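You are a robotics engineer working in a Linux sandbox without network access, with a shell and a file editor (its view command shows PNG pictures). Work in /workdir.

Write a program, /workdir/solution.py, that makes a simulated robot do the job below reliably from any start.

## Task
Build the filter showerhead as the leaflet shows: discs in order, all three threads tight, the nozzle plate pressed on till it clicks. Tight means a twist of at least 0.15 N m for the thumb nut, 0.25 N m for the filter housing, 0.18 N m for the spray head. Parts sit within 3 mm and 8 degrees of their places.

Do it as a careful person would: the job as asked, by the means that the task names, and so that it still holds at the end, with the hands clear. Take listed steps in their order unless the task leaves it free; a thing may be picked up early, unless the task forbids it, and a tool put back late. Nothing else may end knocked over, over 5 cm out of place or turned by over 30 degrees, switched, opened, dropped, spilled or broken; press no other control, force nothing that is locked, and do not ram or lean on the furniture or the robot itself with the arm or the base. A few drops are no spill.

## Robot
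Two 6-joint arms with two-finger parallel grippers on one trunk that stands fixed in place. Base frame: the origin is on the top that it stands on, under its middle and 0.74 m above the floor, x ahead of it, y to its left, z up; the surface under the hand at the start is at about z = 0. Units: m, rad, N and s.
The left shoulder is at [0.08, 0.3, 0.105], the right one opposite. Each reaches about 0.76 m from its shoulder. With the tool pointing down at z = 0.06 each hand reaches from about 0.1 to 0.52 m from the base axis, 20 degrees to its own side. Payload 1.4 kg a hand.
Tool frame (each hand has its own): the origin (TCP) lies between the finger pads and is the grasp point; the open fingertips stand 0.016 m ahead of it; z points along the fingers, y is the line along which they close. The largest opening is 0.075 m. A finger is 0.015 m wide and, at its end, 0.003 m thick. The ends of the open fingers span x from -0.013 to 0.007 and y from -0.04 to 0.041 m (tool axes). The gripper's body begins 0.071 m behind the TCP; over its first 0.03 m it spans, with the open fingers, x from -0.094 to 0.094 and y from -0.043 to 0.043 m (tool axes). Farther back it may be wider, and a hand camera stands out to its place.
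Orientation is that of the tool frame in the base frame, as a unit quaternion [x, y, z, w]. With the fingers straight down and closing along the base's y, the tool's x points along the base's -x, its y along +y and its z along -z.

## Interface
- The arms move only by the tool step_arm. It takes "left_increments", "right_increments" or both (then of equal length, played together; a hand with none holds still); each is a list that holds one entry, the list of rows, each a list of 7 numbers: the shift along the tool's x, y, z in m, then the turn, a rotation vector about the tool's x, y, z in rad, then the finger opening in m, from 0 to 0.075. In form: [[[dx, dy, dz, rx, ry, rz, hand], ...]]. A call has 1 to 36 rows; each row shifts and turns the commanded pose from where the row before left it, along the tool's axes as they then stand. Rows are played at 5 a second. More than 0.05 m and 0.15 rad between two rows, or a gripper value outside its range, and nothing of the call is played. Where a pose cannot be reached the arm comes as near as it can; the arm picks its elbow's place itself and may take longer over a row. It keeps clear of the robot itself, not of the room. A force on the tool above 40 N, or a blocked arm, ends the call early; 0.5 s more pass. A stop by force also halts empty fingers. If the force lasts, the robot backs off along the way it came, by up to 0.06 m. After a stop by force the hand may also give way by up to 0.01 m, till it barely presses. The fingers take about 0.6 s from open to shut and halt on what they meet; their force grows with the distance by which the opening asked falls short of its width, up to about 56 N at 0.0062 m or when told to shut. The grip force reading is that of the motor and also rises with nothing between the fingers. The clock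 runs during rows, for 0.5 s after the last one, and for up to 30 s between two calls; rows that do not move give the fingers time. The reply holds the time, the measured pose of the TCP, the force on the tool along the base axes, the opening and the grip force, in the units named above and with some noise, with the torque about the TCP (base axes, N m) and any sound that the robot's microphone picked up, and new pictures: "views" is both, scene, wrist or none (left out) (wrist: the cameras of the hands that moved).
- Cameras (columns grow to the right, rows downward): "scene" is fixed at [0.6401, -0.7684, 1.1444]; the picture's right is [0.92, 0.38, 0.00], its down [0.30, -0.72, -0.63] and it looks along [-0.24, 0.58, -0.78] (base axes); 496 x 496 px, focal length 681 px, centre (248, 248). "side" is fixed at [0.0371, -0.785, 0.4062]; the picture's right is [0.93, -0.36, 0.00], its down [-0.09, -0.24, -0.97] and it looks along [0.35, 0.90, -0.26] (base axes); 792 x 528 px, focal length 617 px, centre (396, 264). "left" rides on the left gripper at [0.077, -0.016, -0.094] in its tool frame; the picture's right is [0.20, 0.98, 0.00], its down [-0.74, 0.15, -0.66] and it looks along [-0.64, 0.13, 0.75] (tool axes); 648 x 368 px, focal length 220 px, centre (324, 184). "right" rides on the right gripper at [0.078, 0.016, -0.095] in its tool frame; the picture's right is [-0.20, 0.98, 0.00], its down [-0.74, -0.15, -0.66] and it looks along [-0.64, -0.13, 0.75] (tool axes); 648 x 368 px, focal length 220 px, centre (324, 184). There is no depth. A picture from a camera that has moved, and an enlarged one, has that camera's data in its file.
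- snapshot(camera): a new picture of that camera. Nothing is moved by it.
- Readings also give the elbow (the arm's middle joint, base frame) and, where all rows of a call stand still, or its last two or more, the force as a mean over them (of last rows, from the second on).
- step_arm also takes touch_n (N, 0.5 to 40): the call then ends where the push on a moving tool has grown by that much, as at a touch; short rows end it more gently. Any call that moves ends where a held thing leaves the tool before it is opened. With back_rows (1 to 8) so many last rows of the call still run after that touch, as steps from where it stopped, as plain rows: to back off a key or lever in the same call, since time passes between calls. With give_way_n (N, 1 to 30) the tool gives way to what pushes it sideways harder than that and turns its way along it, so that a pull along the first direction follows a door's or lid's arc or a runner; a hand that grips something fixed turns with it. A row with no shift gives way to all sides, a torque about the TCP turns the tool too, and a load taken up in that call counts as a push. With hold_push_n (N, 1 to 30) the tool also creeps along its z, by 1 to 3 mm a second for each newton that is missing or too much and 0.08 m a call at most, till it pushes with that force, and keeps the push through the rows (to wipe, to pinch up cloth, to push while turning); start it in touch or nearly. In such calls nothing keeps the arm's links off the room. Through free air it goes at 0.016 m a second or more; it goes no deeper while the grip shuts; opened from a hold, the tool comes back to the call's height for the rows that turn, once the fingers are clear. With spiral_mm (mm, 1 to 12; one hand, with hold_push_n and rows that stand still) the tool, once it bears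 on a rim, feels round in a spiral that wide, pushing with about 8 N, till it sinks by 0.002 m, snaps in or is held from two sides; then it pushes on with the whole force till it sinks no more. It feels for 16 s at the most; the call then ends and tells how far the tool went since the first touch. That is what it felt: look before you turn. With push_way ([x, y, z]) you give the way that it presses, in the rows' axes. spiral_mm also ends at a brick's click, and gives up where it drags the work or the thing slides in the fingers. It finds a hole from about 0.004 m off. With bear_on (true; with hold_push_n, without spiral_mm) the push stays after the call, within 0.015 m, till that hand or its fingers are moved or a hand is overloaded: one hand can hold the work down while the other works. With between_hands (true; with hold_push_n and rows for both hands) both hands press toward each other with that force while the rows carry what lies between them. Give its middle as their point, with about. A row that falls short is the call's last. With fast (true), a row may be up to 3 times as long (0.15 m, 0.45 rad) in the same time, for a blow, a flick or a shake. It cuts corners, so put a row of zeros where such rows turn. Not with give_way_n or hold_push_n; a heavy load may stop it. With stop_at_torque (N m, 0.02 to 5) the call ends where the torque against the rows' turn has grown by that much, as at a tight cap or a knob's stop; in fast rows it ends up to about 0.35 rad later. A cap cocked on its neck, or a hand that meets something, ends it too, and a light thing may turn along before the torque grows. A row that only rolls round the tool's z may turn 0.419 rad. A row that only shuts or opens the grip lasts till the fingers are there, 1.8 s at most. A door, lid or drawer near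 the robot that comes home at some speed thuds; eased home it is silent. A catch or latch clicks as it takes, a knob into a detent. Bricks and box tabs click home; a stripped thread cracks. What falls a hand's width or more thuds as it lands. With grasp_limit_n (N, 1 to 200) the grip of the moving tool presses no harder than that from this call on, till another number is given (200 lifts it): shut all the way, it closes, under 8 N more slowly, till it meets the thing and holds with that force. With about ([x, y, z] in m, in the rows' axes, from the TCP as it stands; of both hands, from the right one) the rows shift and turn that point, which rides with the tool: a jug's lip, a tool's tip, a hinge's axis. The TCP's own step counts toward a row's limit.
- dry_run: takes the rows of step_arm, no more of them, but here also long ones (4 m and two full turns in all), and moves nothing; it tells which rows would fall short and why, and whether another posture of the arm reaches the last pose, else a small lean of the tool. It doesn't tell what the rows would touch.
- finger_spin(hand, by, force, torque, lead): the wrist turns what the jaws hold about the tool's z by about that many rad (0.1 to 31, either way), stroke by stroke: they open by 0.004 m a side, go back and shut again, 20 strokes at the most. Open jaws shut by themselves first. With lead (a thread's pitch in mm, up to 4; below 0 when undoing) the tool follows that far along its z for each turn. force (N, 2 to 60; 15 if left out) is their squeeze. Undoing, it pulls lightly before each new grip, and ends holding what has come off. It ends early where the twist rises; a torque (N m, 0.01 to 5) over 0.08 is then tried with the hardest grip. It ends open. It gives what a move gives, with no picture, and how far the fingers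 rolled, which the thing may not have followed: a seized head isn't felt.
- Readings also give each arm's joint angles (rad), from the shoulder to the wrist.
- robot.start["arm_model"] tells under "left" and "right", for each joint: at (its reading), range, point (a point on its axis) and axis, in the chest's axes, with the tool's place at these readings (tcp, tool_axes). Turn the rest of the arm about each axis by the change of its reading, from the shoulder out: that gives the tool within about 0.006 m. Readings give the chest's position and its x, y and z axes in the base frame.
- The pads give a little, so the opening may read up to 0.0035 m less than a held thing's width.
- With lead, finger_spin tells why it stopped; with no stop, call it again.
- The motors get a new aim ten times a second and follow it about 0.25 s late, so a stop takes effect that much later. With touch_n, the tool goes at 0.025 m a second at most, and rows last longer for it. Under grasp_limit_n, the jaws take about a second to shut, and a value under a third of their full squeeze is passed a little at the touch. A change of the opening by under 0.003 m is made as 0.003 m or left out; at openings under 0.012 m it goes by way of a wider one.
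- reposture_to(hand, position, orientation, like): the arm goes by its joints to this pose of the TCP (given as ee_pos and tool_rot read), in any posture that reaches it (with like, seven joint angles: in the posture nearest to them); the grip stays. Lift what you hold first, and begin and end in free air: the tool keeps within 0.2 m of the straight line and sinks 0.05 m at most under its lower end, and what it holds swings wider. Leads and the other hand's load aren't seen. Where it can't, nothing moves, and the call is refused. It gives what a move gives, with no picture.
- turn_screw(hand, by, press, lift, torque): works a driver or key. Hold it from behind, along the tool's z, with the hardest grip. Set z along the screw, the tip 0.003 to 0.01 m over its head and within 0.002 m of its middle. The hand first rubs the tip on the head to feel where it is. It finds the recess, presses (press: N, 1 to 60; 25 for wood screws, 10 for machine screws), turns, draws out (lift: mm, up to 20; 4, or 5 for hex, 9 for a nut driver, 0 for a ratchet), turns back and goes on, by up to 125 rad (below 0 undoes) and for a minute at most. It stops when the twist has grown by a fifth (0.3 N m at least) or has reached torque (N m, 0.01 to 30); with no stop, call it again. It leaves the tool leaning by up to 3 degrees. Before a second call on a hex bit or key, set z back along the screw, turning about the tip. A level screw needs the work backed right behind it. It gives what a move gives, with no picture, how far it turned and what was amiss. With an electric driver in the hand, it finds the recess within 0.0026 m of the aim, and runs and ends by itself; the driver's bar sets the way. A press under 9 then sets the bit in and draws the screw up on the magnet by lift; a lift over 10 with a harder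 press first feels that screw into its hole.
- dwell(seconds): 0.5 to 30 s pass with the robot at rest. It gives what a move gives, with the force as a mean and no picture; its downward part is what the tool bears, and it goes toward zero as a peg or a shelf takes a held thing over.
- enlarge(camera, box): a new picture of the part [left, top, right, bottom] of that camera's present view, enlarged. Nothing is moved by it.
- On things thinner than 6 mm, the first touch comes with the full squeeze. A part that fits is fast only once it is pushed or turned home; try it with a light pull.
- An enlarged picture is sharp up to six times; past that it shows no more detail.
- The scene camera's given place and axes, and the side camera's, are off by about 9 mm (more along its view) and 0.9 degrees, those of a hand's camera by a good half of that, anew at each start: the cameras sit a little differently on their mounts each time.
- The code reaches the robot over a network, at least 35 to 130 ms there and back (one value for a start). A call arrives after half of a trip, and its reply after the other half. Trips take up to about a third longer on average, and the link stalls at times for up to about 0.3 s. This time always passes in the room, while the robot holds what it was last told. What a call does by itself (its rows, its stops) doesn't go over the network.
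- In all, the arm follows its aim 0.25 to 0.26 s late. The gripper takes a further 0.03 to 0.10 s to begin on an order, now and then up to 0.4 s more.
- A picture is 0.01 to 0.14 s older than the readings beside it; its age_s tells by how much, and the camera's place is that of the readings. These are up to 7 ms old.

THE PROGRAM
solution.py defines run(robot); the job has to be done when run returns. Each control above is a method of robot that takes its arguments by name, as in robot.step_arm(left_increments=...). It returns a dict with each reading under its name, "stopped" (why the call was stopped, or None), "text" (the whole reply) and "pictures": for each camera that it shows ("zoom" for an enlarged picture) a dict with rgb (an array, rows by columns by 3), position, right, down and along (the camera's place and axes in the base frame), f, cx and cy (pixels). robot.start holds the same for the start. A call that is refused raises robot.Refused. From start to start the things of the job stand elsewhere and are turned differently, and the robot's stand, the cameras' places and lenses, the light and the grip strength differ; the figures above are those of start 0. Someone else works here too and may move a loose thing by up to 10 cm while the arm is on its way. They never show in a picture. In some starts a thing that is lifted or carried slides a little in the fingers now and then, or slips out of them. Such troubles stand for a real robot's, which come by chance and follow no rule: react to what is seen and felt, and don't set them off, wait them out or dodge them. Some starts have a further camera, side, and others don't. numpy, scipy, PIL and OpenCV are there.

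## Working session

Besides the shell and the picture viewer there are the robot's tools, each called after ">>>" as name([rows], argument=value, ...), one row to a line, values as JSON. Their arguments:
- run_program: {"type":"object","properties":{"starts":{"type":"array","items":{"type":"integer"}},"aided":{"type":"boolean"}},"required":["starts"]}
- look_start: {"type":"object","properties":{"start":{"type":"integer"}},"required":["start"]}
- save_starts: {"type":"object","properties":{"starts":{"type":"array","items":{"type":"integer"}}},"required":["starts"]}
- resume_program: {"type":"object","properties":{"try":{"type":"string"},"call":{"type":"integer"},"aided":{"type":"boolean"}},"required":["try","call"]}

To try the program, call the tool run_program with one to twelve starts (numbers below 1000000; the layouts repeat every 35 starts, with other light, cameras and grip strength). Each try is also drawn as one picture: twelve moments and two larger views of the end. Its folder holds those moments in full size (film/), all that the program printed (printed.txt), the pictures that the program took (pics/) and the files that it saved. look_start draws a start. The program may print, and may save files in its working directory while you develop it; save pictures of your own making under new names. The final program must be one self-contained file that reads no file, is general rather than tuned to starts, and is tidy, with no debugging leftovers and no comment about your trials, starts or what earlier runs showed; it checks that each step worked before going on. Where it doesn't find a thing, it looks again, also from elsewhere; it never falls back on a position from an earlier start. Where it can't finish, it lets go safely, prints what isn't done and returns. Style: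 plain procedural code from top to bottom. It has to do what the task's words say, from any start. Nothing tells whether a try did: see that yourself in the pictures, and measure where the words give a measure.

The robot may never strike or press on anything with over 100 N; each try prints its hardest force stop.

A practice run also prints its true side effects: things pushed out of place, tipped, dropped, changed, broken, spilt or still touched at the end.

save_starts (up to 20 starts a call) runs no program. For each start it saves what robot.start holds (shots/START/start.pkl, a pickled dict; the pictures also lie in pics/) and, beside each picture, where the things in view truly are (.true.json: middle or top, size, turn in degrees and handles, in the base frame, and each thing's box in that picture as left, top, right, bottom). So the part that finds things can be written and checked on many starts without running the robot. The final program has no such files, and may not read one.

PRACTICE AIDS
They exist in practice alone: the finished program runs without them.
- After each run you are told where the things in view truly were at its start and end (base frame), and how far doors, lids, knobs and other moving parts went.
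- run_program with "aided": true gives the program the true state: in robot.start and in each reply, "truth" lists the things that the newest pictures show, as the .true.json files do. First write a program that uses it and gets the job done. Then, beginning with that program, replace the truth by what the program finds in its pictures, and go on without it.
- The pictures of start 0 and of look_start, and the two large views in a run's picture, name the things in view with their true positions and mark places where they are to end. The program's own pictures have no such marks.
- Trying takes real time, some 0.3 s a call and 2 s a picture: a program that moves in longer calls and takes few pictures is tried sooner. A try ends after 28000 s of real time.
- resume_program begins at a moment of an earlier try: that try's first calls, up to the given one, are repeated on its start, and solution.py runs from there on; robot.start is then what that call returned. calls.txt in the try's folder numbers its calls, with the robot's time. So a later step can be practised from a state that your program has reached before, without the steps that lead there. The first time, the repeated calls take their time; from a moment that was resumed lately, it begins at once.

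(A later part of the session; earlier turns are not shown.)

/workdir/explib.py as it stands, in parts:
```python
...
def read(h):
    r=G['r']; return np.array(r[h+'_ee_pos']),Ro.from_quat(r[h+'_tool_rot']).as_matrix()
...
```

```bash
cd /workdir && cat src/k_fit.py src/l_run.py
```

```text
# ---------------------------------------------------------------- putting a part on the tower

def watch_tower(hand, height, heading):
    """Sets a hand's camera to see the tower across a heading; tells whether it got there."""
    swing = (heading - bearing(hand, tower_at(0))) % np.pi - np.pi / 2
    return look_at(hand, tower_at(height), 0.7, 0.25, swing, 0, [post(tower_at(0), 0.085, 0.4)])


def tower_view(hand, thing):
    """A close-up of a part at the tower, with the camera placed by the tower itself; None if that is not made out."""
    view, tower = close_up(hand, thing["p"] - 0.005 * UP, 0.045), dict(things["stand"], play=(0.003, 0.0005, 0.01))
    if refine([tower], [view], (6, 3, 1.5, 0.7))[0] < 0.2:
        return None
    if thing["name"] in RINGS:
        view = filtered(view, RINGS[thing["name"]][0])
    back, height = rot(np.cross(tower["axis"], UP)), thing["p"][2]
    state["askew", hand] = tower["p"] + height * tower["axis"] - tower_at(height)
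    return dict(view, p=tower_at(0) + back @ (view["p"] - tower["p"]), R=back @ view["R"], tower=things["stand"])


def seen_on_tower(guesses, hands, reach, least=0.25):
    """A part at the tower as the hands' cameras show it; None if they show it near none of the guesses."""
    weights, places = [], []
    for hand in hands:
        view = tower_view(hand, guesses[0])
        part, sure = best_fit([dict(guess, play=(reach / 2000, reach / 2000, 0.1)) for guess in guesses], [view], reach) if view else (None, 0)
        if view: trace("tower", view, [things["stand"], part], f"{hand} {sure:.2f} {np.round((part['p'] - tower_at(0)) * 1000, 1)} {np.round(np.degrees(part['axis'])[:2], 1)} {np.round(state['askew', hand] * 1000, 1)}", [things["stand"], guesses[0]])  # dev
        if sure > least:
            side = unit(np.cross(UP, part["p"] - view["p"]))
            weights.append(sure ** 2 * (np.outer(side, side) + 0.03 * np.eye(3)))
            places.append(weights[-1] @ np.array([part["p"], part["axis"]]).T)
            guesses, reach, least = [part] + guesses, min(reach, 5), max(least, 0.5 * sure)
    if not weights:
        return None
    p, axis = np.linalg.solve(sum(weights), sum(places)).T
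    return dict(guesses[0], p=p, axis=unit(axis))


def swivelled(hand, angle):
    """The held part as it would be had it turned between the fingertips."""
    thing, (p, axes) = in_hand(hand), pose(hand)
    tips, turned = p + axes @ CORNER, rot(angle * axes[:, 1])
    return dict(thing, p=tips + turned @ (thing["p"] - tips), axis=turned @ thing["axis"])


def axis_for(part):
    """The axis with which a part is put on: upright, but a ring may keep a slight lean."""
    return part["axis"] if part["name"] in RINGS and norm(part["axis"][:2]) < 0.25 else UP


def align(hand, hands, goal):
    """Measures how the part sits in the fingers and brings it upright to the goal over the tower."""
    for reach in (10, 4, 4, 4):
        if not holding(hand, held["name"]):
            raise Trouble(f"the {held['name']} is no longer in the fingers")
        part = seen_on_tower([swivelled(hand, angle) for angle in (0, 0.2, -0.2, 0.4, -0.4)], hands, reach)
        if part is None:
            raise Trouble(f"the {held['name']} is not seen in the fingers")
        say("  off", np.round((part["p"] - goal) * 1000, 1), np.round(np.degrees(part["axis"][:2]), 1))  # dev
        keep_in_hand(hand, part)
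        axis = axis_for(part)
        settle(hand, *carry_pose(hand, goal, axis=axis), 0.0007, 4)
        if norm((part["p"] - goal)[:2]) < 0.002 and norm(part["axis"] - axis) < 0.05:
            return


def lower(hand, name):
    """Lets the held part down to where it lands, feeling to and fro while it is held up; tells whether it got there.

    A ring only goes as far as the fingertips stay clear of the tower."""
    entry, lands, axis = PARTS[name]["entry"], PARTS[name]["lands"], axis_for(in_hand(hand))
    p, axes = carry_pose(hand, tower_at(max(entry - 0.006, lands - 0.002)), axis=axis)
    if name in RINGS:
        sink(hand, p + max(entry + 0.001 * (name == "seal") - (p + axes @ CORNER)[2], 0) * UP, axes, 0.015)
        say("  sunk", np.round((in_hand(hand)["p"] - tower_at(0)) * 1000, 1), status(hand))  # dev
        return True
    for offset in [np.zeros(3), *hoop(1.3, 0, 6)[[0, 3, 1, 4, 2, 5]]]:
        sink(hand, p + offset, axes, 0.015)
        say("  sunk", np.round((in_hand(hand)["p"] - tower_at(0)) * 1000, 1), status(hand))  # dev
        if in_hand(hand)["p"][2] < max(entry - 0.003, lands + 0.001):
            if lands < entry - 0.007:
                sink(hand, *carry_pose(hand, tower_at(lands - 0.002) + offset / 2), 0.008)
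                say("  landed", np.round((in_hand(hand)["p"] - tower_at(0)) * 1000, 1), status(hand))  # dev
            return in_hand(hand)["p"][2] < lands + 0.003 + 0.3 * max(entry - lands, 0)
    return False


def rise(hand, height):
    p, axes = pose(hand)
    glide(hand, p + height * UP, axes, 0.008)


def put_on(name):
    """Fetches a part and lets it go on the tower; the hand that holds the seal by its wall leans away from the rod."""
    hand, tilt = fetch(name)
    heading, over = best_at_tower(hand, name, tilt)[1], max(PARTS[name]["entry"] + 0.008, PARTS[name]["lands"] + 0.002)
    p, axes = carry_pose(hand, tower_at(0), tool_axes(heading, tilt), turn(2, heading) @ turn(0, -0.1 * (name == "seal")) @ UP)
    travel(hand, joints_for(hand, p + clear_height(name) * UP, axes))
    hands = [hand, OTHER[hand]] if watch_tower(OTHER[hand], over, heading) else [hand]
    glide(hand, p + (over + 0.002) * UP, axes, 0.006)
    settle(hand, p + over * UP, axes, 0.001, 3)
    for _ in range(3):
        align(hand, hands, tower_at(over))
        if lower(hand, name):
            break
        rise(hand, over - in_hand(hand)["p"][2])
    else:
        raise Trouble(f"the {name} does not go on")
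    let_go(hand)
    note(dict(things[name], p=tower_at(PARTS[name]["lands"]), axis=UP))
    rise(hand, clear_height(name) - PARTS[name]["lands"])
    return hands


# ---------------------------------------------------------------- driving a part home

def tips_height(hand):
    p, axes = pose(hand)
    return (p + axes @ CORNER)[2]


def tips_over(name, tilt, gap, wish=None):
    """Brings the handiest pair of fingertips over the tower, along a wished heading; gives the hand, heading and pose for height 0."""
    axes = tool_axes(HEADINGS, tilt)
    p = tower_at(0) - axes @ CORNER
    costs = {hand: heading_costs(hand, name, p, axes, gap) + (0 if wish is None else 4 * np.sin(HEADINGS - wish) ** 2) for hand in SIDE}
    hand = min(SIDE, key=lambda hand: costs[hand].min())
    k = costs[hand].argmin()
    if np.isinf(costs[hand][k]):
        raise Trouble(f"neither hand can press on the {name}")
    travel(OTHER[hand], REST)
    fingers(hand, gap)
    travel(hand, joints_for(hand, p[k] + (clear_height(name) + 0.01) * UP, axes[k]))
    return hand, HEADINGS[k], p[k], axes[k]


def bear_down(hand, goal, force):
    """Pushes down toward a posture ever harder, up to a force or a snap, and eases off; tells whether a snap was heard."""
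    heard, push = False, 0
    while push < force and not heard:
        if not follow(hand, [goal] * 3, 1, push + np.array([1, 2, 3])):
            return "heard:" in state["reply"]["text"]
        heard, push = "heard:" in state["reply"]["text"], push + 3
        state["zs"] = state.get("zs", [])[:push // 3 - 1] + [round(float(tips_height(hand)) * 1000, 1)]  # dev
    say("  pushed", push, state["zs"], status(hand))  # dev
    follow(hand, [joints(hand)] * (push // 3 + 1), 1, np.arange(push, -1, -3))
    return heard


def ring_by_colour(view, name):
    """The pose of a ring's middle at the tower that covers most of its colour in a view, and the share of it that shows that colour.

    Patches of that colour that are too wide for the ring belong to the backdrop and count neither way."""
    inner, (outer, height), seat, top = KINDS[name][1][0, 0], size_of(name), PARTS[name]["seat"], tower_at(PARTS[name]["entry"])
    far, fine = norm(top - view["p"]), np.sqrt(outer) / 140
    cell = int(view["f"] * fine / far) + 1
    grid = pixel_grid(view, cell)
    paint = cv2.blur(painted(view, RINGS[name][0]), (cell, cell))[grid[..., 1], grid[..., 0]] / 200
    brush = cv2.getStructuringElement(cv2.MORPH_ELLIPSE, (int(outer * view["f"] / far / cell) | 1,) * 2)
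    backdrop = cv2.morphologyEx((paint[..., 0] >= 0.3 * paint[..., 1]).astype(np.uint8), cv2.MORPH_OPEN, brush)
    like, seen = (paint * (1 - backdrop[..., None])).reshape(-1, 2).T
    ways, depth, eye = rays(view, grid).reshape(-1, 3), np.full(like.shape, far), view["p"] - tower_at(0)
    for step in outer / 2 ** np.arange(6):
        depth += step * (1 - 2 * hidden(things["stand"]["shape"], eye + depth[:, None] * ways, eye))
    body = np.vstack([hoop(1000 * r, 500 * z, int(7 * outer / fine)) for r in np.linspace(inner + fine / 2, outer - fine / 2, 4)
                      for z in np.linspace(fine - height, height - fine, int(height / fine) + 1)])

    def covered(poses):
        points = poses[:, None, :3] + body @ np.swapaxes(tipped(poses), 1, 2)
        cells = np.clip(project(view, points) // cell, 0, np.array(grid.shape[1::-1]) - 1).astype(int) @ [1, grid.shape[1]]
        cover = np.zeros((len(poses), len(like) + 1))
        np.put_along_axis(cover, np.where(norm(points - view["p"]) < depth[cells], cells, -1), 1, 1)
        buried = (points[..., 2] < top[2]) & (norm((points - top)[..., :2]) < np.where(points[..., 2] < seat, outer, inner - 0.001))
        return cover[:, :-1], buried.mean(1)

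    def score(poses):
        parts = map(covered, np.array_split(poses, len(poses) // 100))
        return np.concatenate([cover @ (like - 0.35 * seen) * fine ** 2 / (4 * outer * height) - buried for cover, buried in parts])

    starts = [[*(tower_at(z + height / 2) + 0.7 * outer * norm(lean) * lean), *np.cross(UP, lean)]
              for tilt in range(0, 1000, 130) for lean in hoop(tilt, 0, 1 + tilt // 30) for z in np.linspace(seat, top[2], 6)]
    best = improve(score, np.array(starts), [0.07 * outer, 0.07 * outer, 0.0015, 0.1, 0.1, 0], 300)[0]
    cover = covered(best[None])[0][0]
    return best, cover @ like / (cover @ seen + 5)


def ring_on_tower(hand, name):
    """A ring as a hand's camera shows it on the tower, and how far its highest side is over its seat; None if it is not there."""
    view = tower_view(hand, dict(things[name], p=tower_at(PARTS[name]["entry"])))
    middle, sure = ring_by_colour(view, name) if view else (None, 0)
    if view and sure < 0.55: trace("ring", view, [things["stand"]], f"{sure:.2f}")  # dev
    if sure < 0.55:
        return None
    axis, (outer, height) = tipped(middle)[:, 2], size_of(name)
    ring = dict(things[name], p=middle[:3] - axis * height / 2, axis=axis, play=(0.001, 0.001, 0.03))
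    refine([ring], [view], (1.5, 1, 0.7))
    trace("ring", view, [things["stand"], ring], f"{hand[0]} {np.degrees(heading_of(hand)):.0f} {sure:.2f} high {(ring['p'][2] + outer * norm(ring['axis'][:2]) - PARTS[name]['seat']) * 1000:.1f} {np.round((ring['p'] - tower_at(0))[:2] * 1000, 1)} {np.round(np.degrees(ring['axis'])[:2])}")  # dev
    return dict(ring, high=ring["p"][2] + outer * norm(ring["axis"][:2]) - PARTS[name]["seat"])


def hover(hand, name, p, axes):
    """Holds the fingertips over a ring on the tower, and gives the ring as it is seen from there."""
    settle(hand, p + (PARTS[name]["entry"] + 0.008 + size_of(name)[0] / 2) * UP, axes, 0.0007, 3)
    return ring_on_tower(hand, name)


def high_edge(ring, axes):
    """The way along the closing line to a ring's high side, and how far out that way and how high its inner top edge lies there."""
    out = axes[:, 1] * (1 if ring["axis"] @ axes[:, 1] < 0 else -1)
    edge = ring["p"] + size_of(ring["name"])[1] * ring["axis"] + ring["shape"][0, 0] * unit(out - (out @ ring["axis"]) * ring["axis"])
    return out, (edge - tower_at(0)) @ out, edge[2]


def hook(hand, ring, p, axes):
    """Reaches into a ring that hangs on the tower's top with one fingertip, and draws its high side out over the edge."""
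    name, (out, far, high) = ring["name"], high_edge(ring, axes)
    level, half = PARTS[name]["entry"] + 0.001, RINGS[name][1] / 2
    start = max(far - 0.004 - (high - level) / 2, 0.0065 if name == "seal" else -0.01)
    settle(hand, p + (start - half) * out + (high + 0.009) * UP, axes, 0.0007, 3)
    sink(hand, p + (start - half) * out + level * UP, axes, 0.02)
    for far in np.pad(steps(start, ring["shape"][0, 0] - 0.0025, 0.002), (0, 3), "edge"):
        send(hand, rows_to(hand, aim[hand][0] + np.clip(far - half - (pose(hand)[0] - p) @ out, 0, 0.002) * out, aim[hand][1]))
    say("  hooked", round(start * 1000, 1), round(((pose(hand)[0] - p) @ out + half) * 1000, 1), round(tips_height(hand) * 1000, 1), status(hand))  # dev
    glide(hand, pose(hand)[0] - 0.003 * out, axes)


def push_home(hand, ring, p, axes, force, shift):
    """Pushes a ring down with a fingertip on each side, and tells whether they got past the tower's top.

    Where its high side leans in over that top, they shift to meet it. In the end they open, so that nothing stays wedged between them."""
    name, (out, far, high) = ring["name"], high_edge(ring, axes)
    entry, top = PARTS[name]["entry"], PARTS[name]["seat"] + size_of(name)[1]
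    p = p - (shift + np.clip(1.5 * (ring["shape"][0, 0] - far), 0, 0.0025) * (high > entry)) * out
    settle(hand, p + (max(high, entry) + 0.003) * UP, axes, 0.0004, 3)
    sink(hand, p + (top - 0.001) * UP, axes, 0.03)
    say("  combed", round(tips_height(hand) * 1000, 1), "far", round(far * 1000, 1), "top", round(high * 1000, 1), "shift", round(shift, 4), np.round((pose(hand)[0] - p) @ np.c_[turn(2, heading_of(hand))[:, 0], out] * 1000, 1))  # dev
    bear_down(hand, joints_for(hand, p + top * UP, axes), force)
    past = tips_height(hand) < entry - 0.003
    fingers(hand, opening[hand] + 0.007, step=0.0031)
    return past


def comb(name):
    """Works a ring down, each time at its highest side; tells whether it is then seen in its seat."""
    (_, gap, force), depth = RINGS[name], PARTS[name]["entry"] - PARTS[name]["seat"]
    overhang = 2 * KINDS[name][1][0, 0] - size_of(name)[0] + 0.0002
    wish, shift, idle, unseen, home = None, 0, 0, 0, False
    for count in range(14):
        hand, heading, p, axes = tips_over(name, np.radians(50), gap, wish)
        ring = hover(hand, name, p, axes)
        if ring and (count or norm(ring["axis"][:2]) < 1.1 * abs(ring["axis"] @ axes[:, 1]) + 0.03):
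            middle, ahead, before = p + (state["askew", hand] @ axes[:, 1]) * axes[:, 1], turn(2, heading)[:, 0], ring["high"]
            if before > depth + 0.0015 + 0.003 * (idle % 2) or high_edge(ring, axes)[1] < overhang:
                hook(hand, ring, middle, axes)
            else:
                middle = middle - (0.001 + np.clip(0.06 * ring["axis"] @ ahead, -0.003, 0.003)) * ahead
                shift += 0.001 if push_home(hand, ring, middle, axes, force + 3 * (idle > 1), shift) else -0.0012
            ring = hover(hand, name, p, axes)
            idle = (idle + 1) * (ring is not None and ring["high"] > before - 0.001)
            shift *= idle > 0 and -0.004 < shift < 0.0025
        rise(hand, clear_height(name) - tips_height(hand))
        unseen, wish = (unseen + 1) * (ring is None), heading + 1.2
        if ring and norm(ring["axis"][:2]) > 0.03:
            wish = np.arctan2(ring["axis"][1], ring["axis"][0]) + np.pi / 2
        home = ring is not None and ring["high"] < min(0.001 + 0.0005 * count, 0.003)
        if home or unseen > 2:
            break
    return home


def press(name):
    """Presses on the middle of the plate with the shut fingertips; tells whether it clicked."""
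    hand, _, p, axes = tips_over(name, np.radians(40), 0.0)
    top = PARTS[name]["lands"] + size_of(name)[1]
    sink(hand, p + (top - 0.002) * UP, axes)
    clicked = bear_down(hand, joints(hand), 36)
    rise(hand, 0.03)
    return clicked


def twist(hand):
    """The clockwise twist that a hand puts on the tower."""
    return reading(hand, "moment")[2] + np.cross(pose(hand)[0] - tower_at(0), reading(hand, "ft_force"))[2]


def heading_of(hand):
    return np.arctan2(*pose(hand)[1][1::-1, 2])


def widest_stroke(name):
    """The hand and tilt that turn a part farthest at one go, the heading at which to come down, and the stroke's first and last."""
    strokes = []
    for hand in SIDE:
        for rank, tilt in enumerate(PARTS[name]["tilts"]):
            cost, heading = best_at_tower(hand, name, tilt)
            turns = np.radians(np.arange(-120, 121, 5))
            p, axes = hold_pose(name, tower_at(PARTS[name]["seat"]), UP, heading + turns, tilt)
            free = awkwardness(hand, p[:, None], axes[:, None], around_tower(name), gap_for(name)) < 3
            ends = np.r_[turns[~free | (slack(joints_for(hand, p, axes)) < 0.08)], turns[[0, -1]]]
            first, last = ends[ends >= 0].min() - 0.09, ends[ends <= 0].max() + 0.09
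            strokes.append((cost + 0.1 * rank + last - first, hand, tilt, heading, heading + first, heading + last))
    if np.isinf(min(strokes)[0]):
        raise Trouble(f"neither hand can turn the {name}")
    return min(strokes)[1:]


def swing_round(hand, name, height, tilt, headings, **options):
    """Turns a hand about the tower through these headings; tells whether nothing stopped it."""
    return follow(hand, joints_for(hand, *hold_pose(name, tower_at(height), UP, np.array(headings), tilt)), **options)


def tighten(hand, name, height, tilt, last, tight):
    """Turns a snug part on by small steps, at most to the last heading; tells whether it took this twist."""
    twists = [0, 0]
    for heading in steps(heading_of(hand), last, 0.015)[:30]:
        swing_round(hand, name, height, tilt, [heading], rest=2)
        twists.append(twist(hand))
        if np.mean(twists[-3:]) >= tight or (len(twists) > 13 and max(twists[-4:]) < 0.6 * tight):
            break
    say("  twists", np.round(twists[2:], 2))  # dev
    return np.mean(twists[-3:]) >= tight


def screw(name):
    """Runs a part down its thread stroke by stroke, pushing for the first turn, and tightens it; tells whether the twist was reached."""
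    hand, tilt, middle, first, last = widest_stroke(name)
    say("  screw", hand, np.degrees([tilt, middle, first, last]).round())  # dev
    (asked, snug, gap, force), lands, heading, stops = THREADS[name], PARTS[name]["lands"], middle, 0
    height = np.clip(things[name]["p"][2], PARTS[name]["seat"], lands)
    travel(OTHER[hand], REST)
    fingers(hand, gap)
    travel(hand, joints_for(hand, *hold_pose(name, tower_at(clear_height(name)), UP, heading, tilt)))
    glide(hand, *hold_pose(name, tower_at(height + 0.002), UP, heading, tilt), 0.008)
    for _ in range(int(60 / (first - last))):
        start, push = middle if stops % 2 else first, 1.5 * (height > lands - 1.2 * PITCH)
        swing_round(hand, name, height + 0.001, tilt, steps(heading, start, 0.13))
        settle(hand, *hold_pose(name, tower_at(height), UP, start, tilt), 0.001, 3)
        gripped = grip(hand, name, force)
        free = not gripped or swing_round(hand, name, height, tilt, steps(start, last, 0.08), push=push, stop_at_torque=snug)
        done = not free and tighten(hand, name, height, tilt, last, asked + max(0.15 - 0.01 * stops, 0.11))
        heading, stops = heading_of(hand), 0 if free else stops + 1
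        say("  stroke", np.degrees(heading).round(), round(twist(hand), 2), round(height * 1000, 1), round((tips_height(hand) - PARTS[name]["tips"]) * 1000, 1), width(hand))  # dev
        height = max(PARTS[name]["seat"], height - PITCH * (start - heading) / (2 * np.pi))
        follow(hand, [joints(hand)] * 2)
        fingers(hand, gap if gripped else WIDE)
        if done or not gripped:
            break
    swing_round(hand, name, height + 0.002, tilt, steps(heading, middle, 0.13))
    rise(hand, clear_height(name) - height)
    return done


# ---------------------------------------------------------------- the job

def on_tower(name):
    """Guesses for a part on the tower, from its seat upward; its foot is left out, as the part below shows the same rim."""
    low, high = PARTS[name]["seat"], PARTS[name]["lands" if name in THREADS else "entry"]
    heights = np.linspace(low, high, int((high - low) / 0.008) + 2)
    return [{**things[name], "p": tower_at(height), "axis": UP, "from": 0.002} for height in heights[:5]]


def look_on_tower(name):
    """The part as a look at the tower from the side shows it, or None."""
    for hand in SIDE:
        travel(hand, REST)
    for hand in sorted(SIDE, key=lambda hand: norm(tower_at(0) - foot(hand))):
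        if watch_tower(hand, PARTS[name]["seat"], bearing(hand, tower_at(0)) + np.pi / 2):
            part = ring_on_tower(hand, name) if name in RINGS else seen_on_tower(on_tower(name), [hand], 6, 0.43)
            travel(hand, REST)
            if part is not None and part["p"][2] > PARTS[name]["seat"] - 0.003:
                return part
    return None


def seated(name, part):
    return part is not None and norm(part["p"] - tower_at(PARTS[name]["seat"])) < 0.003 and norm(part["axis"][:2]) < 0.12


def drive_home(name, hands):
    """Pushes, screws or presses a part into its seat, as it needs; tells whether it sits there."""
    if name in RINGS:
        return comb(name)
    if name in THREADS or name == "nozzle plate":
        return (screw if name in THREADS else press)(name) and seated(name, look_on_tower(name))
    return seated(name, seen_on_tower(on_tower(name), hands[-1:], 6, 0.43)) or seated(name, look_on_tower(name))


def empty_hands():
    """Lays down what a hand still holds, and takes both hands away."""
    for hand in SIDE:
        if len(load[hand]) and ("gone" in held or not holding(hand, held["name"])):
            let_go(hand)
        elif len(load[hand]):
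            off = in_hand(hand)["p"] - tower_at(clear_height(held["name"]))
            if norm(off[:2]) < 0.03 and off[2] < 0:
                rise(hand, -off[2])
            put_aside(hand)
    for hand in sorted(SIDE, key=lambda hand: norm(pose(hand)[0] - tower_at(0.15))):
        travel(hand, REST)


def recover(name):
    """Frees the hands after a mishap and finds out where a part is; tells whether it is on the tower."""
    truth(name)  # dev
    for hand in SIDE:
        if len(load[hand]):
            note(dict(things[name], p=in_hand(hand)["p"] * [1, 1, 0]))
    empty_hands()
    part = norm((things[name]["p"] - tower_at(0))[:2]) < 0.05 and look_on_tower(name)
    if part:
        note(part)
    else:
        find_again(name, things[name]["p"])
    return bool(part)


def fit(name):
    """Puts a part on the tower and drives it home; after a mishap, it goes on from wherever the part then is."""
    for count in range(7):
        try:
            if drive_home(name, [] if count and recover(name) else put_on(name)):
                return
            print(f"The {name} does not sit in its place yet.")
        except Missing:
            raise
        except Trouble as trouble:
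            print(f"A mishap: {trouble}.")
            say("TROUBLE", trouble)  # dev
    raise Trouble(f"the {name} could not be fitted")


def add_to_tower(name):
    seat = PARTS[name]["seat"]
    shape = KINDS[name][1] + [0, seat, 0]
    note(dict(things[name], p=tower_at(seat), axis=UP))
    things["stand"]["shape"] = np.vstack([things["stand"]["shape"], [0, shape[0, 1], 0], shape, [0, shape[-1, 1], 0]])
    built.append(name)


def assemble():
    for name in PARTS:
        if name not in built:
            fit(name)
            add_to_tower(name)
            done_with(name)  # dev


def run(robot):
    begin(robot)
    try:
        survey()
        done_with("survey")  # dev
        assemble()
    except (Trouble, robot.Refused) as trouble:
        print(f"Stopped: {trouble}. Not done: {', '.join(name for name in PARTS if name not in built)}.")
        checkpoint("stopped")  # dev
    try:
        empty_hands()
    except (Trouble, robot.Refused) as trouble:
        print(f"The hands are not clear: {trouble}.")
```

```bash
cd /workdir && cat src/i_parts.py | sed -n 1,80p; cat src/dev.py
```

```text
# ---------------------------------------------------------------- the parts

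def profile(*rows):
    """Radius and height (mm) along the side of a round body, and whether a rim shows there."""
    return np.array(rows, float) * [0.001, 0.001, 1]


def disc(hole, radius, height):
    return profile((hole, 0, 1), (radius, 0, 0), (radius, 0.3, 1), (radius, height - 0.7, 1), (radius - 0.7, height, 0),
                   (hole + 1.4, height, 0), (hole, height - 1.4, 1), (hole, 0, 0))


def band(inner, outer, height):
    return profile((inner, 0.5, 1), (inner + 0.5, 0, 0), (outer - 0.5, 0, 0), (outer, 0.5, 1), (outer, height - 0.5, 1),
                   (outer - 0.5, height, 0), (inner + 0.5, height, 0), (inner, height - 0.5, 1), (inner, 0.5, 0))


DISC, MESH = disc(5.6, 23, 13), disc(5.6, 23, 8)

# The marks by which each thing is found, and its shape.
KINDS = {
    "leaflet": ("leaflet", None), "board": ("board", None),
    "stand": ("block", profile((0, 52, 0), (31, 52, 1), (31, 60, 1), (24.3, 60, 0), (24.3, 73, 0), (23, 74, 1), (4.9, 74, 0),
                               (4.9, 154, 1), (4.5, 154, 0), (4.5, 165.5, 0), (4.1, 166, 0), (4.1, 168, 1), (0, 168, 0))),
    "copper disc": ("copper", DISC), "clay disc": ("clay", DISC), "zeolite disc": ("zeolite", DISC),
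    "carbon disc": ("carbon", DISC), "thumb nut": ("nut", disc(5.3, 14, 13)),
    "first mesh": ("pale", MESH), "second mesh": ("pale", MESH), "calcium disc": ("pale", DISC),
    "spray head": ("head", profile((0, 0, 0), (15.6, 0, 1), (15.6, 24.7, 0), (29, 43.5, 0), (29, 53.5, 1), (25, 53.5, 0),
                                   (25, 60.8, 0), (23.8, 62, 1), (0, 62, 0))),
    "nozzle plate": ("plate", profile((0, 0, 0), (29, 0, 1), (29, 10.5, 1), (27, 12.5, 0), (0, 12.5, 0))),
    "flow limiter": ("limiter", profile((0, 0, 0), (5.2, 0, 0), (6.5, 1, 1), (6.5, 18.5, 1), (5.2, 20, 1), (0, 20, 0))),
    "housing": ("housing", profile((0, 16, 0), (24.8, 16, 0), (24.8, 1.5, 0), (26.3, 0, 1), (29, 0, 1), (29, 16, 1), (28.4, 16, 0),
                                   (28.4, 110.5, 1), (28.4, 113.5, 1), (24, 116, 0), (10.4, 116, 0), (10.2, 131, 1),
                                   (8.4, 131, 0), (7, 129.6, 1), (7, 120, 0), (0, 120, 0))),
    "seal": ("seal", band(25, 29.4, 5)), "washer": ("washer", band(7.1, 10.4, 5)),
}
# How much lighter, redder and yellower than the table the top of each disc is.
TOPS = {"copper disc": (0.08, 0.29, 0.71), "clay disc": (-0.04, 0.54, 0.53), "zeolite disc": (0.19, -0.02, 0.27),
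        "carbon disc": (-0.85, 0.18, 0.11), "calcium disc": (0.48, 0.14, 0.1), "first mesh": (0.22, 0.15, 0.1), "second mesh": (0.22, 0.15, 0.1)}


def thing_at(name, pose):
    """A thing lying at a pose of its marks; its play says how far it may be from there sideways, in height and in tilt."""
    axes = tipped(pose)
    thing = {"name": name, "shape": KINDS[name][1], "p": pose[:3], "axis": axes[:, 2], "yaw": pose[5], "play": (0.01, 0.001, 0)}
    if name == "housing":
        thing.update(p=pose[:3] + axes @ [-0.0655, 0, 0.029], axis=axes[:, 0], play=(0.01, 0.002, 0.05))
    elif name in ("seal", "washer"):
        thing.update(p=pose[:3] + 0.0175 * axes[:, 2], play=(0.005, 0.003, 0.2))
    return thing


def middle_of(thing):
    return thing["p"] + (0 if thing["shape"] is None else thing["axis"] * thing["shape"][:, 1].max() / 2)


def note(thing):
    """Enters a thing, with the room that it takes, among those that are known."""
    name, p, yaw = thing["name"], thing["p"], thing["yaw"]
    if name == "leaflet":
        posts = [post(p + turn(2, yaw) @ [0, y, 0], 0, top, (0.215, 0.1 - top / 3), yaw) for y, top in ((0.012, 0.04), (0.02, 0.1), (0.03, 0.16), (0.04, 0.22), (0.05, 0.28))]
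    elif name == "board":
        posts = [post(p, 0, 0.008, (0.07, 0.04), yaw), post(p + turn(2, yaw) @ [-0.024, 0, 0], 0, 0.016, (0.015, 0.034), yaw),
                 post(p + turn(2, yaw) @ [0.046, 0, 0], 0, 0.014, (0.006, 0.006), yaw)]
    elif name == "stand":
        posts = [post(p, 0, 0.031, (0.051, 0.041), yaw), post(p, 0, 0.006, (0.071, 0.012), yaw), post(p, 0.031, 0.075), post(p, 0.005, 0.168)]
    elif name == "housing" and thing["axis"][2] < 0.7:
        yaw = np.arctan2(thing["axis"][1], thing["axis"][0])
        posts = [post(middle_of(thing), 0, top, (0.066, half), yaw) for half, top in ((0.029, 0.044), (0.02, 0.058))]
    else:
        (radius, height), lean = thing["shape"][:, :2].max(0), norm(thing["axis"][:2])
        posts = [post(middle_of(thing), np.hypot(radius, lean * height / 2), p[2] + height * abs(thing["axis"][2]) + radius * lean)]
    things[name] = dict(thing, posts=posts)


def sightings(name, views, middle, reach, posts):
    """The thing at the places where it fits these views best, each with how sure that is; 1 is a clear sight."""
    kind, shape = KINDS[name]


# ---- development only
import pickle, time, os, resource
np.set_printoptions(precision=4,suppress=True,linewidth=200)
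rad=np.radians
_command=command
def say(*a): open('log.txt','a').write(' '.join(str(x) for x in a)+'\n')
def command(name,**kw):
    r=_command(name,**kw); state['n']=state.get('n',0)+1
    if r.get('stopped'): say('STOP',state['n'],r['stopped'][:150])
    for l in r["text"].split("\n") if name!="dry_run" else []:
        if ('sound' in l or 'heard' in l or 'reach' in l or 'commanded' in l) and not l.startswith('stopped'): say('  TEXT',state['n'],l[:200])
    for t in r.get('truth',[]) or []: state.setdefault('truth',{})[t['name']]=t
    return r
SLIM=('hand','other','q','gap','f','c','rgb','p','R','tower','open')
def slim(v): return {k:x for k,x in v.items() if k in SLIM}
def checkpoint(tag):
    s={k:v for k,v in state.items() if k not in('robot','views')}
    for h in SIDE:
        if ('tips',h) in s: s['tips',h]=({k:x for k,x in state['tips',h][0].items() if k in('hand','q','gap','f','c')},state['tips',h][1])
    s['reply']={k:v for k,v in state['reply'].items() if k!='pictures'}
    if 'views' in state and state.get('saved') is not state['views']:
        state['viewfile']=s['viewfile']=f'views_{state["n"]}.pkl'; pickle.dump([slim(v) for v in state['views']],open(s['viewfile'],'wb')); state['saved']=state['views']
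    s.pop('saved',None)
    pickle.dump((s,errors,aim,opening,load,things,held,built),open(f'ck_{tag.replace(" ","_")}.pkl','wb')); say('== checkpoint',tag,'call',state['n'],'t',state['reply']['t'],'cpu',round(time.process_time()),'MB',resource.getrusage(resource.RUSAGE_SELF).ru_maxrss//1024,'wall',round(time.time())%100000)
def done_with(tag):
    if tag=='survey': say(' '.join(f"{n[:4]}:{t.get('sure',0)*100:.0f}" for n,t in things.items()))
    checkpoint(tag)
def restore(robot,path):
    s,*rest=pickle.load(open('/workdir/runs/'+path,'rb')); state.update(s,robot=robot); state.setdefault('mast',MAST)
    for a,b in zip((errors,aim,opening,load,things,held),rest): a.update(b)
    if len(rest)>6: built[:]=rest[6]; state['views']=pickle.load(open('/workdir/runs/'+os.path.dirname(path)+'/'+s['viewfile'],'rb'))
    if 'open' not in state['views'][0]:
        now=dict(things); things.update(pickle.load(open('/workdir/runs/'+os.path.dirname(path)+'/ck_survey.pkl','rb'))[5]); state['views']=[blanked(v) for v in state['views']]; things.update(now)
def status(h):
    return f"n{state['n']} F {reading(h,'ft_force')} w {width(h)} g {reading(h,'grasp_force')}"
TN={'first mesh':'mesh','second mesh':'mesh','housing':'filter housing','seal':'housing seal','washer':'rubber','copper disc':'copper','clay disc':'clay','zeolite disc':'zeo','carbon disc':'carb','calcium disc':'calc'}
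def trace(tag,view,objs,text,first=(),n=None):
    if n is None: say(' ',tag,state['n'],text)
    os.makedirs('views',exist_ok=True)
    pickle.dump(dict(slim(view),objs=objs,first=first,text=text,errors=dict(errors),cast=state.get(('cast',view['hand']))),open(f'views/{state["n"]:04d}_{"" if n is None else "%02d_"%n}{tag}.pkl','wb'))
def truth(name,h=None):
    if 'truth' not in state: return
    r=command('step_arm',left_increments=[still('left',1)],views='both')
    for t in r.get('truth',[]):
        if t['name'].startswith(TN.get(name,name)):
            say('  TRUE',name,np.round(np.array(t['centre'])*1000).astype(int),'tilt',t['tilt'],'yaw',t['yaw'],'size',t['size'])
def resume(robot,table):
    t=robot.start['t']; path=min(table,key=lambda k:abs(table[k]-t))
    restore(robot,path); state['reply']=robot.start
    for h in SIDE: opening[h]=round(width(h),4) if width(h)<0.07 else WIDE; load[h]=(); rebase(h)
    say('resumed',path); return path
def show(*heads):
    print(''.join(l[:150] for l in open('log.txt') if l.strip().startswith(heads)))
```

```bash
cd /workdir && cat > st_seat.py <<'EOF'
import glob,re,sys,numpy as np,collections
D=collections.defaultdict(list)
for f in sorted(glob.glob('runs/*/log.txt')):
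    n=int(f.split('/')[1][:3])
    if n<int(sys.argv[1]): continue
    L=open(f).read().splitlines()
    for i,l in enumerate(L):
        m=re.match(r'== checkpoint (.*) call',l)
        if m and i and L[i-1].startswith('  tower'):
            v=re.findall(r'\[([^\]]*)\]',L[i-1])
            D[m.group(1)].append([float(x) for x in v[0].split()]+[float(x) for x in v[1].split()]+[float(L[i-1].split()[3])])
for k,v in D.items():
    v=np.array(v); h=np.hypot(v[:,0],v[:,1]); t=np.hypot(v[:,3],v[:,4])
    print(f"{k:16s} n{len(v)} h med {np.median(h):.1f} max {np.sort(h)[-3:].round(1)} z {np.percentile(v[:,2],[0,10,50,90,100]).round(1)} tilt {np.sort(t)[-3:].round(1)} sure {np.sort(v[:,5])[:3]}")
EOF
python st_seat.py 80; grep -c "does not sit" runs/0[89]*/printed.txt runs/1*/printed.txt | grep -v ":0"; grep -h "does not sit" runs/0[89]*/printed.txt runs/1*/printed.txt | sort | uniq -c
```

```text
first mesh       n51 h med 0.7 max [1.  1.1 1.1] z [73.1 73.6 74.  74.5 74.7] tilt [2.6 2.7 3. ] sure [0.53 0.53 0.56]
copper disc      n51 h med 0.7 max [1.  1.  1.1] z [81.5 81.7 82.  82.6 82.8] tilt [1.5 1.6 2. ] sure [0.62 0.63 0.63]
calcium disc     n51 h med 0.7 max [1.2 1.2 1.3] z [94.4 94.7 95.  95.5 95.6] tilt [1.4 1.4 1.4] sure [0.58 0.59 0.61]
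carbon disc      n51 h med 0.7 max [1.2 1.2 1.4] z [106.7 107.1 107.6 108.3 108.6] tilt [0.8 0.8 1. ] sure [0.68 0.7  0.72]
clay disc        n51 h med 0.5 max [1.1 1.2 1.3] z [119.9 120.1 120.6 121.1 121.5] tilt [1.6 1.6 2.2] sure [0.61 0.63 0.64]
zeolite disc     n51 h med 0.4 max [0.9 1.2 1.4] z [132.7 133.2 133.7 134.1 134.5] tilt [2.6 2.7 3.6] sure [0.5  0.52 0.54]
second mesh      n51 h med 0.4 max [1.  1.1 1.1] z [146.  146.4 146.8 147.3 147.6] tilt [1.4 1.4 1.6] sure [0.59 0.62 0.62]
thumb nut        n51 h med 0.4 max [0.6 0.7 0.7] z [154.3 154.9 155.2 155.5 155.6] tilt [2.3 2.4 2.4] sure [0.55 0.56 0.57]
housing          n49 h med 1.1 max [2.5 2.6 2.8] z [64.2 64.5 65.1 65.8 67. ] tilt [2.1 2.4 3.6] sure [0.48 0.49 0.52]
flow limiter     n49 h med 0.6 max [1. 1. 1.] z [185.1 185.6 185.9 186.4 186.9] tilt [1.7 1.7 1.8] sure [0.57 0.59 0.6 ]
spray head       n47 h med 1.1 max [2.1 2.2 2.2] z [182.4 183.  183.7 184.2 185.2] tilt [2.4 2.5 2.7] sure [0.49 0.5  0.52]
nozzle plate     n46 h med 0.5 max [2.2 2.4 2.5] z [233.8 236.  236.9 237.4 238.2] tilt [1.3 1.8 2.8] sure [0.43 0.45 0.47]
stopped          n1 h med 1.0 max [1.] z [78.5 78.5 78.5 78.5 78.5] tilt [0.4] sure [0.73]
runs/082_start1018/printed.txt:7
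runs/083_start1019/printed.txt:1
runs/084_start1079/printed.txt:1
runs/094_start1150/printed.txt:1
runs/097_start1155/printed.txt:1
runs/097_start1157/printed.txt:2
runs/097_start1162/printed.txt:2
runs/102_start1155/printed.txt:1
runs/106_start1206/printed.txt:2
      7 The first mesh does not sit in its place yet.
      3 The housing does not sit in its place yet.
      2 The seal does not sit in its place yet.
      1 The spray head does not sit in its place yet.
      1 The thumb nut does not sit in its place yet.
      4 The washer does not sit in its place yet.
```

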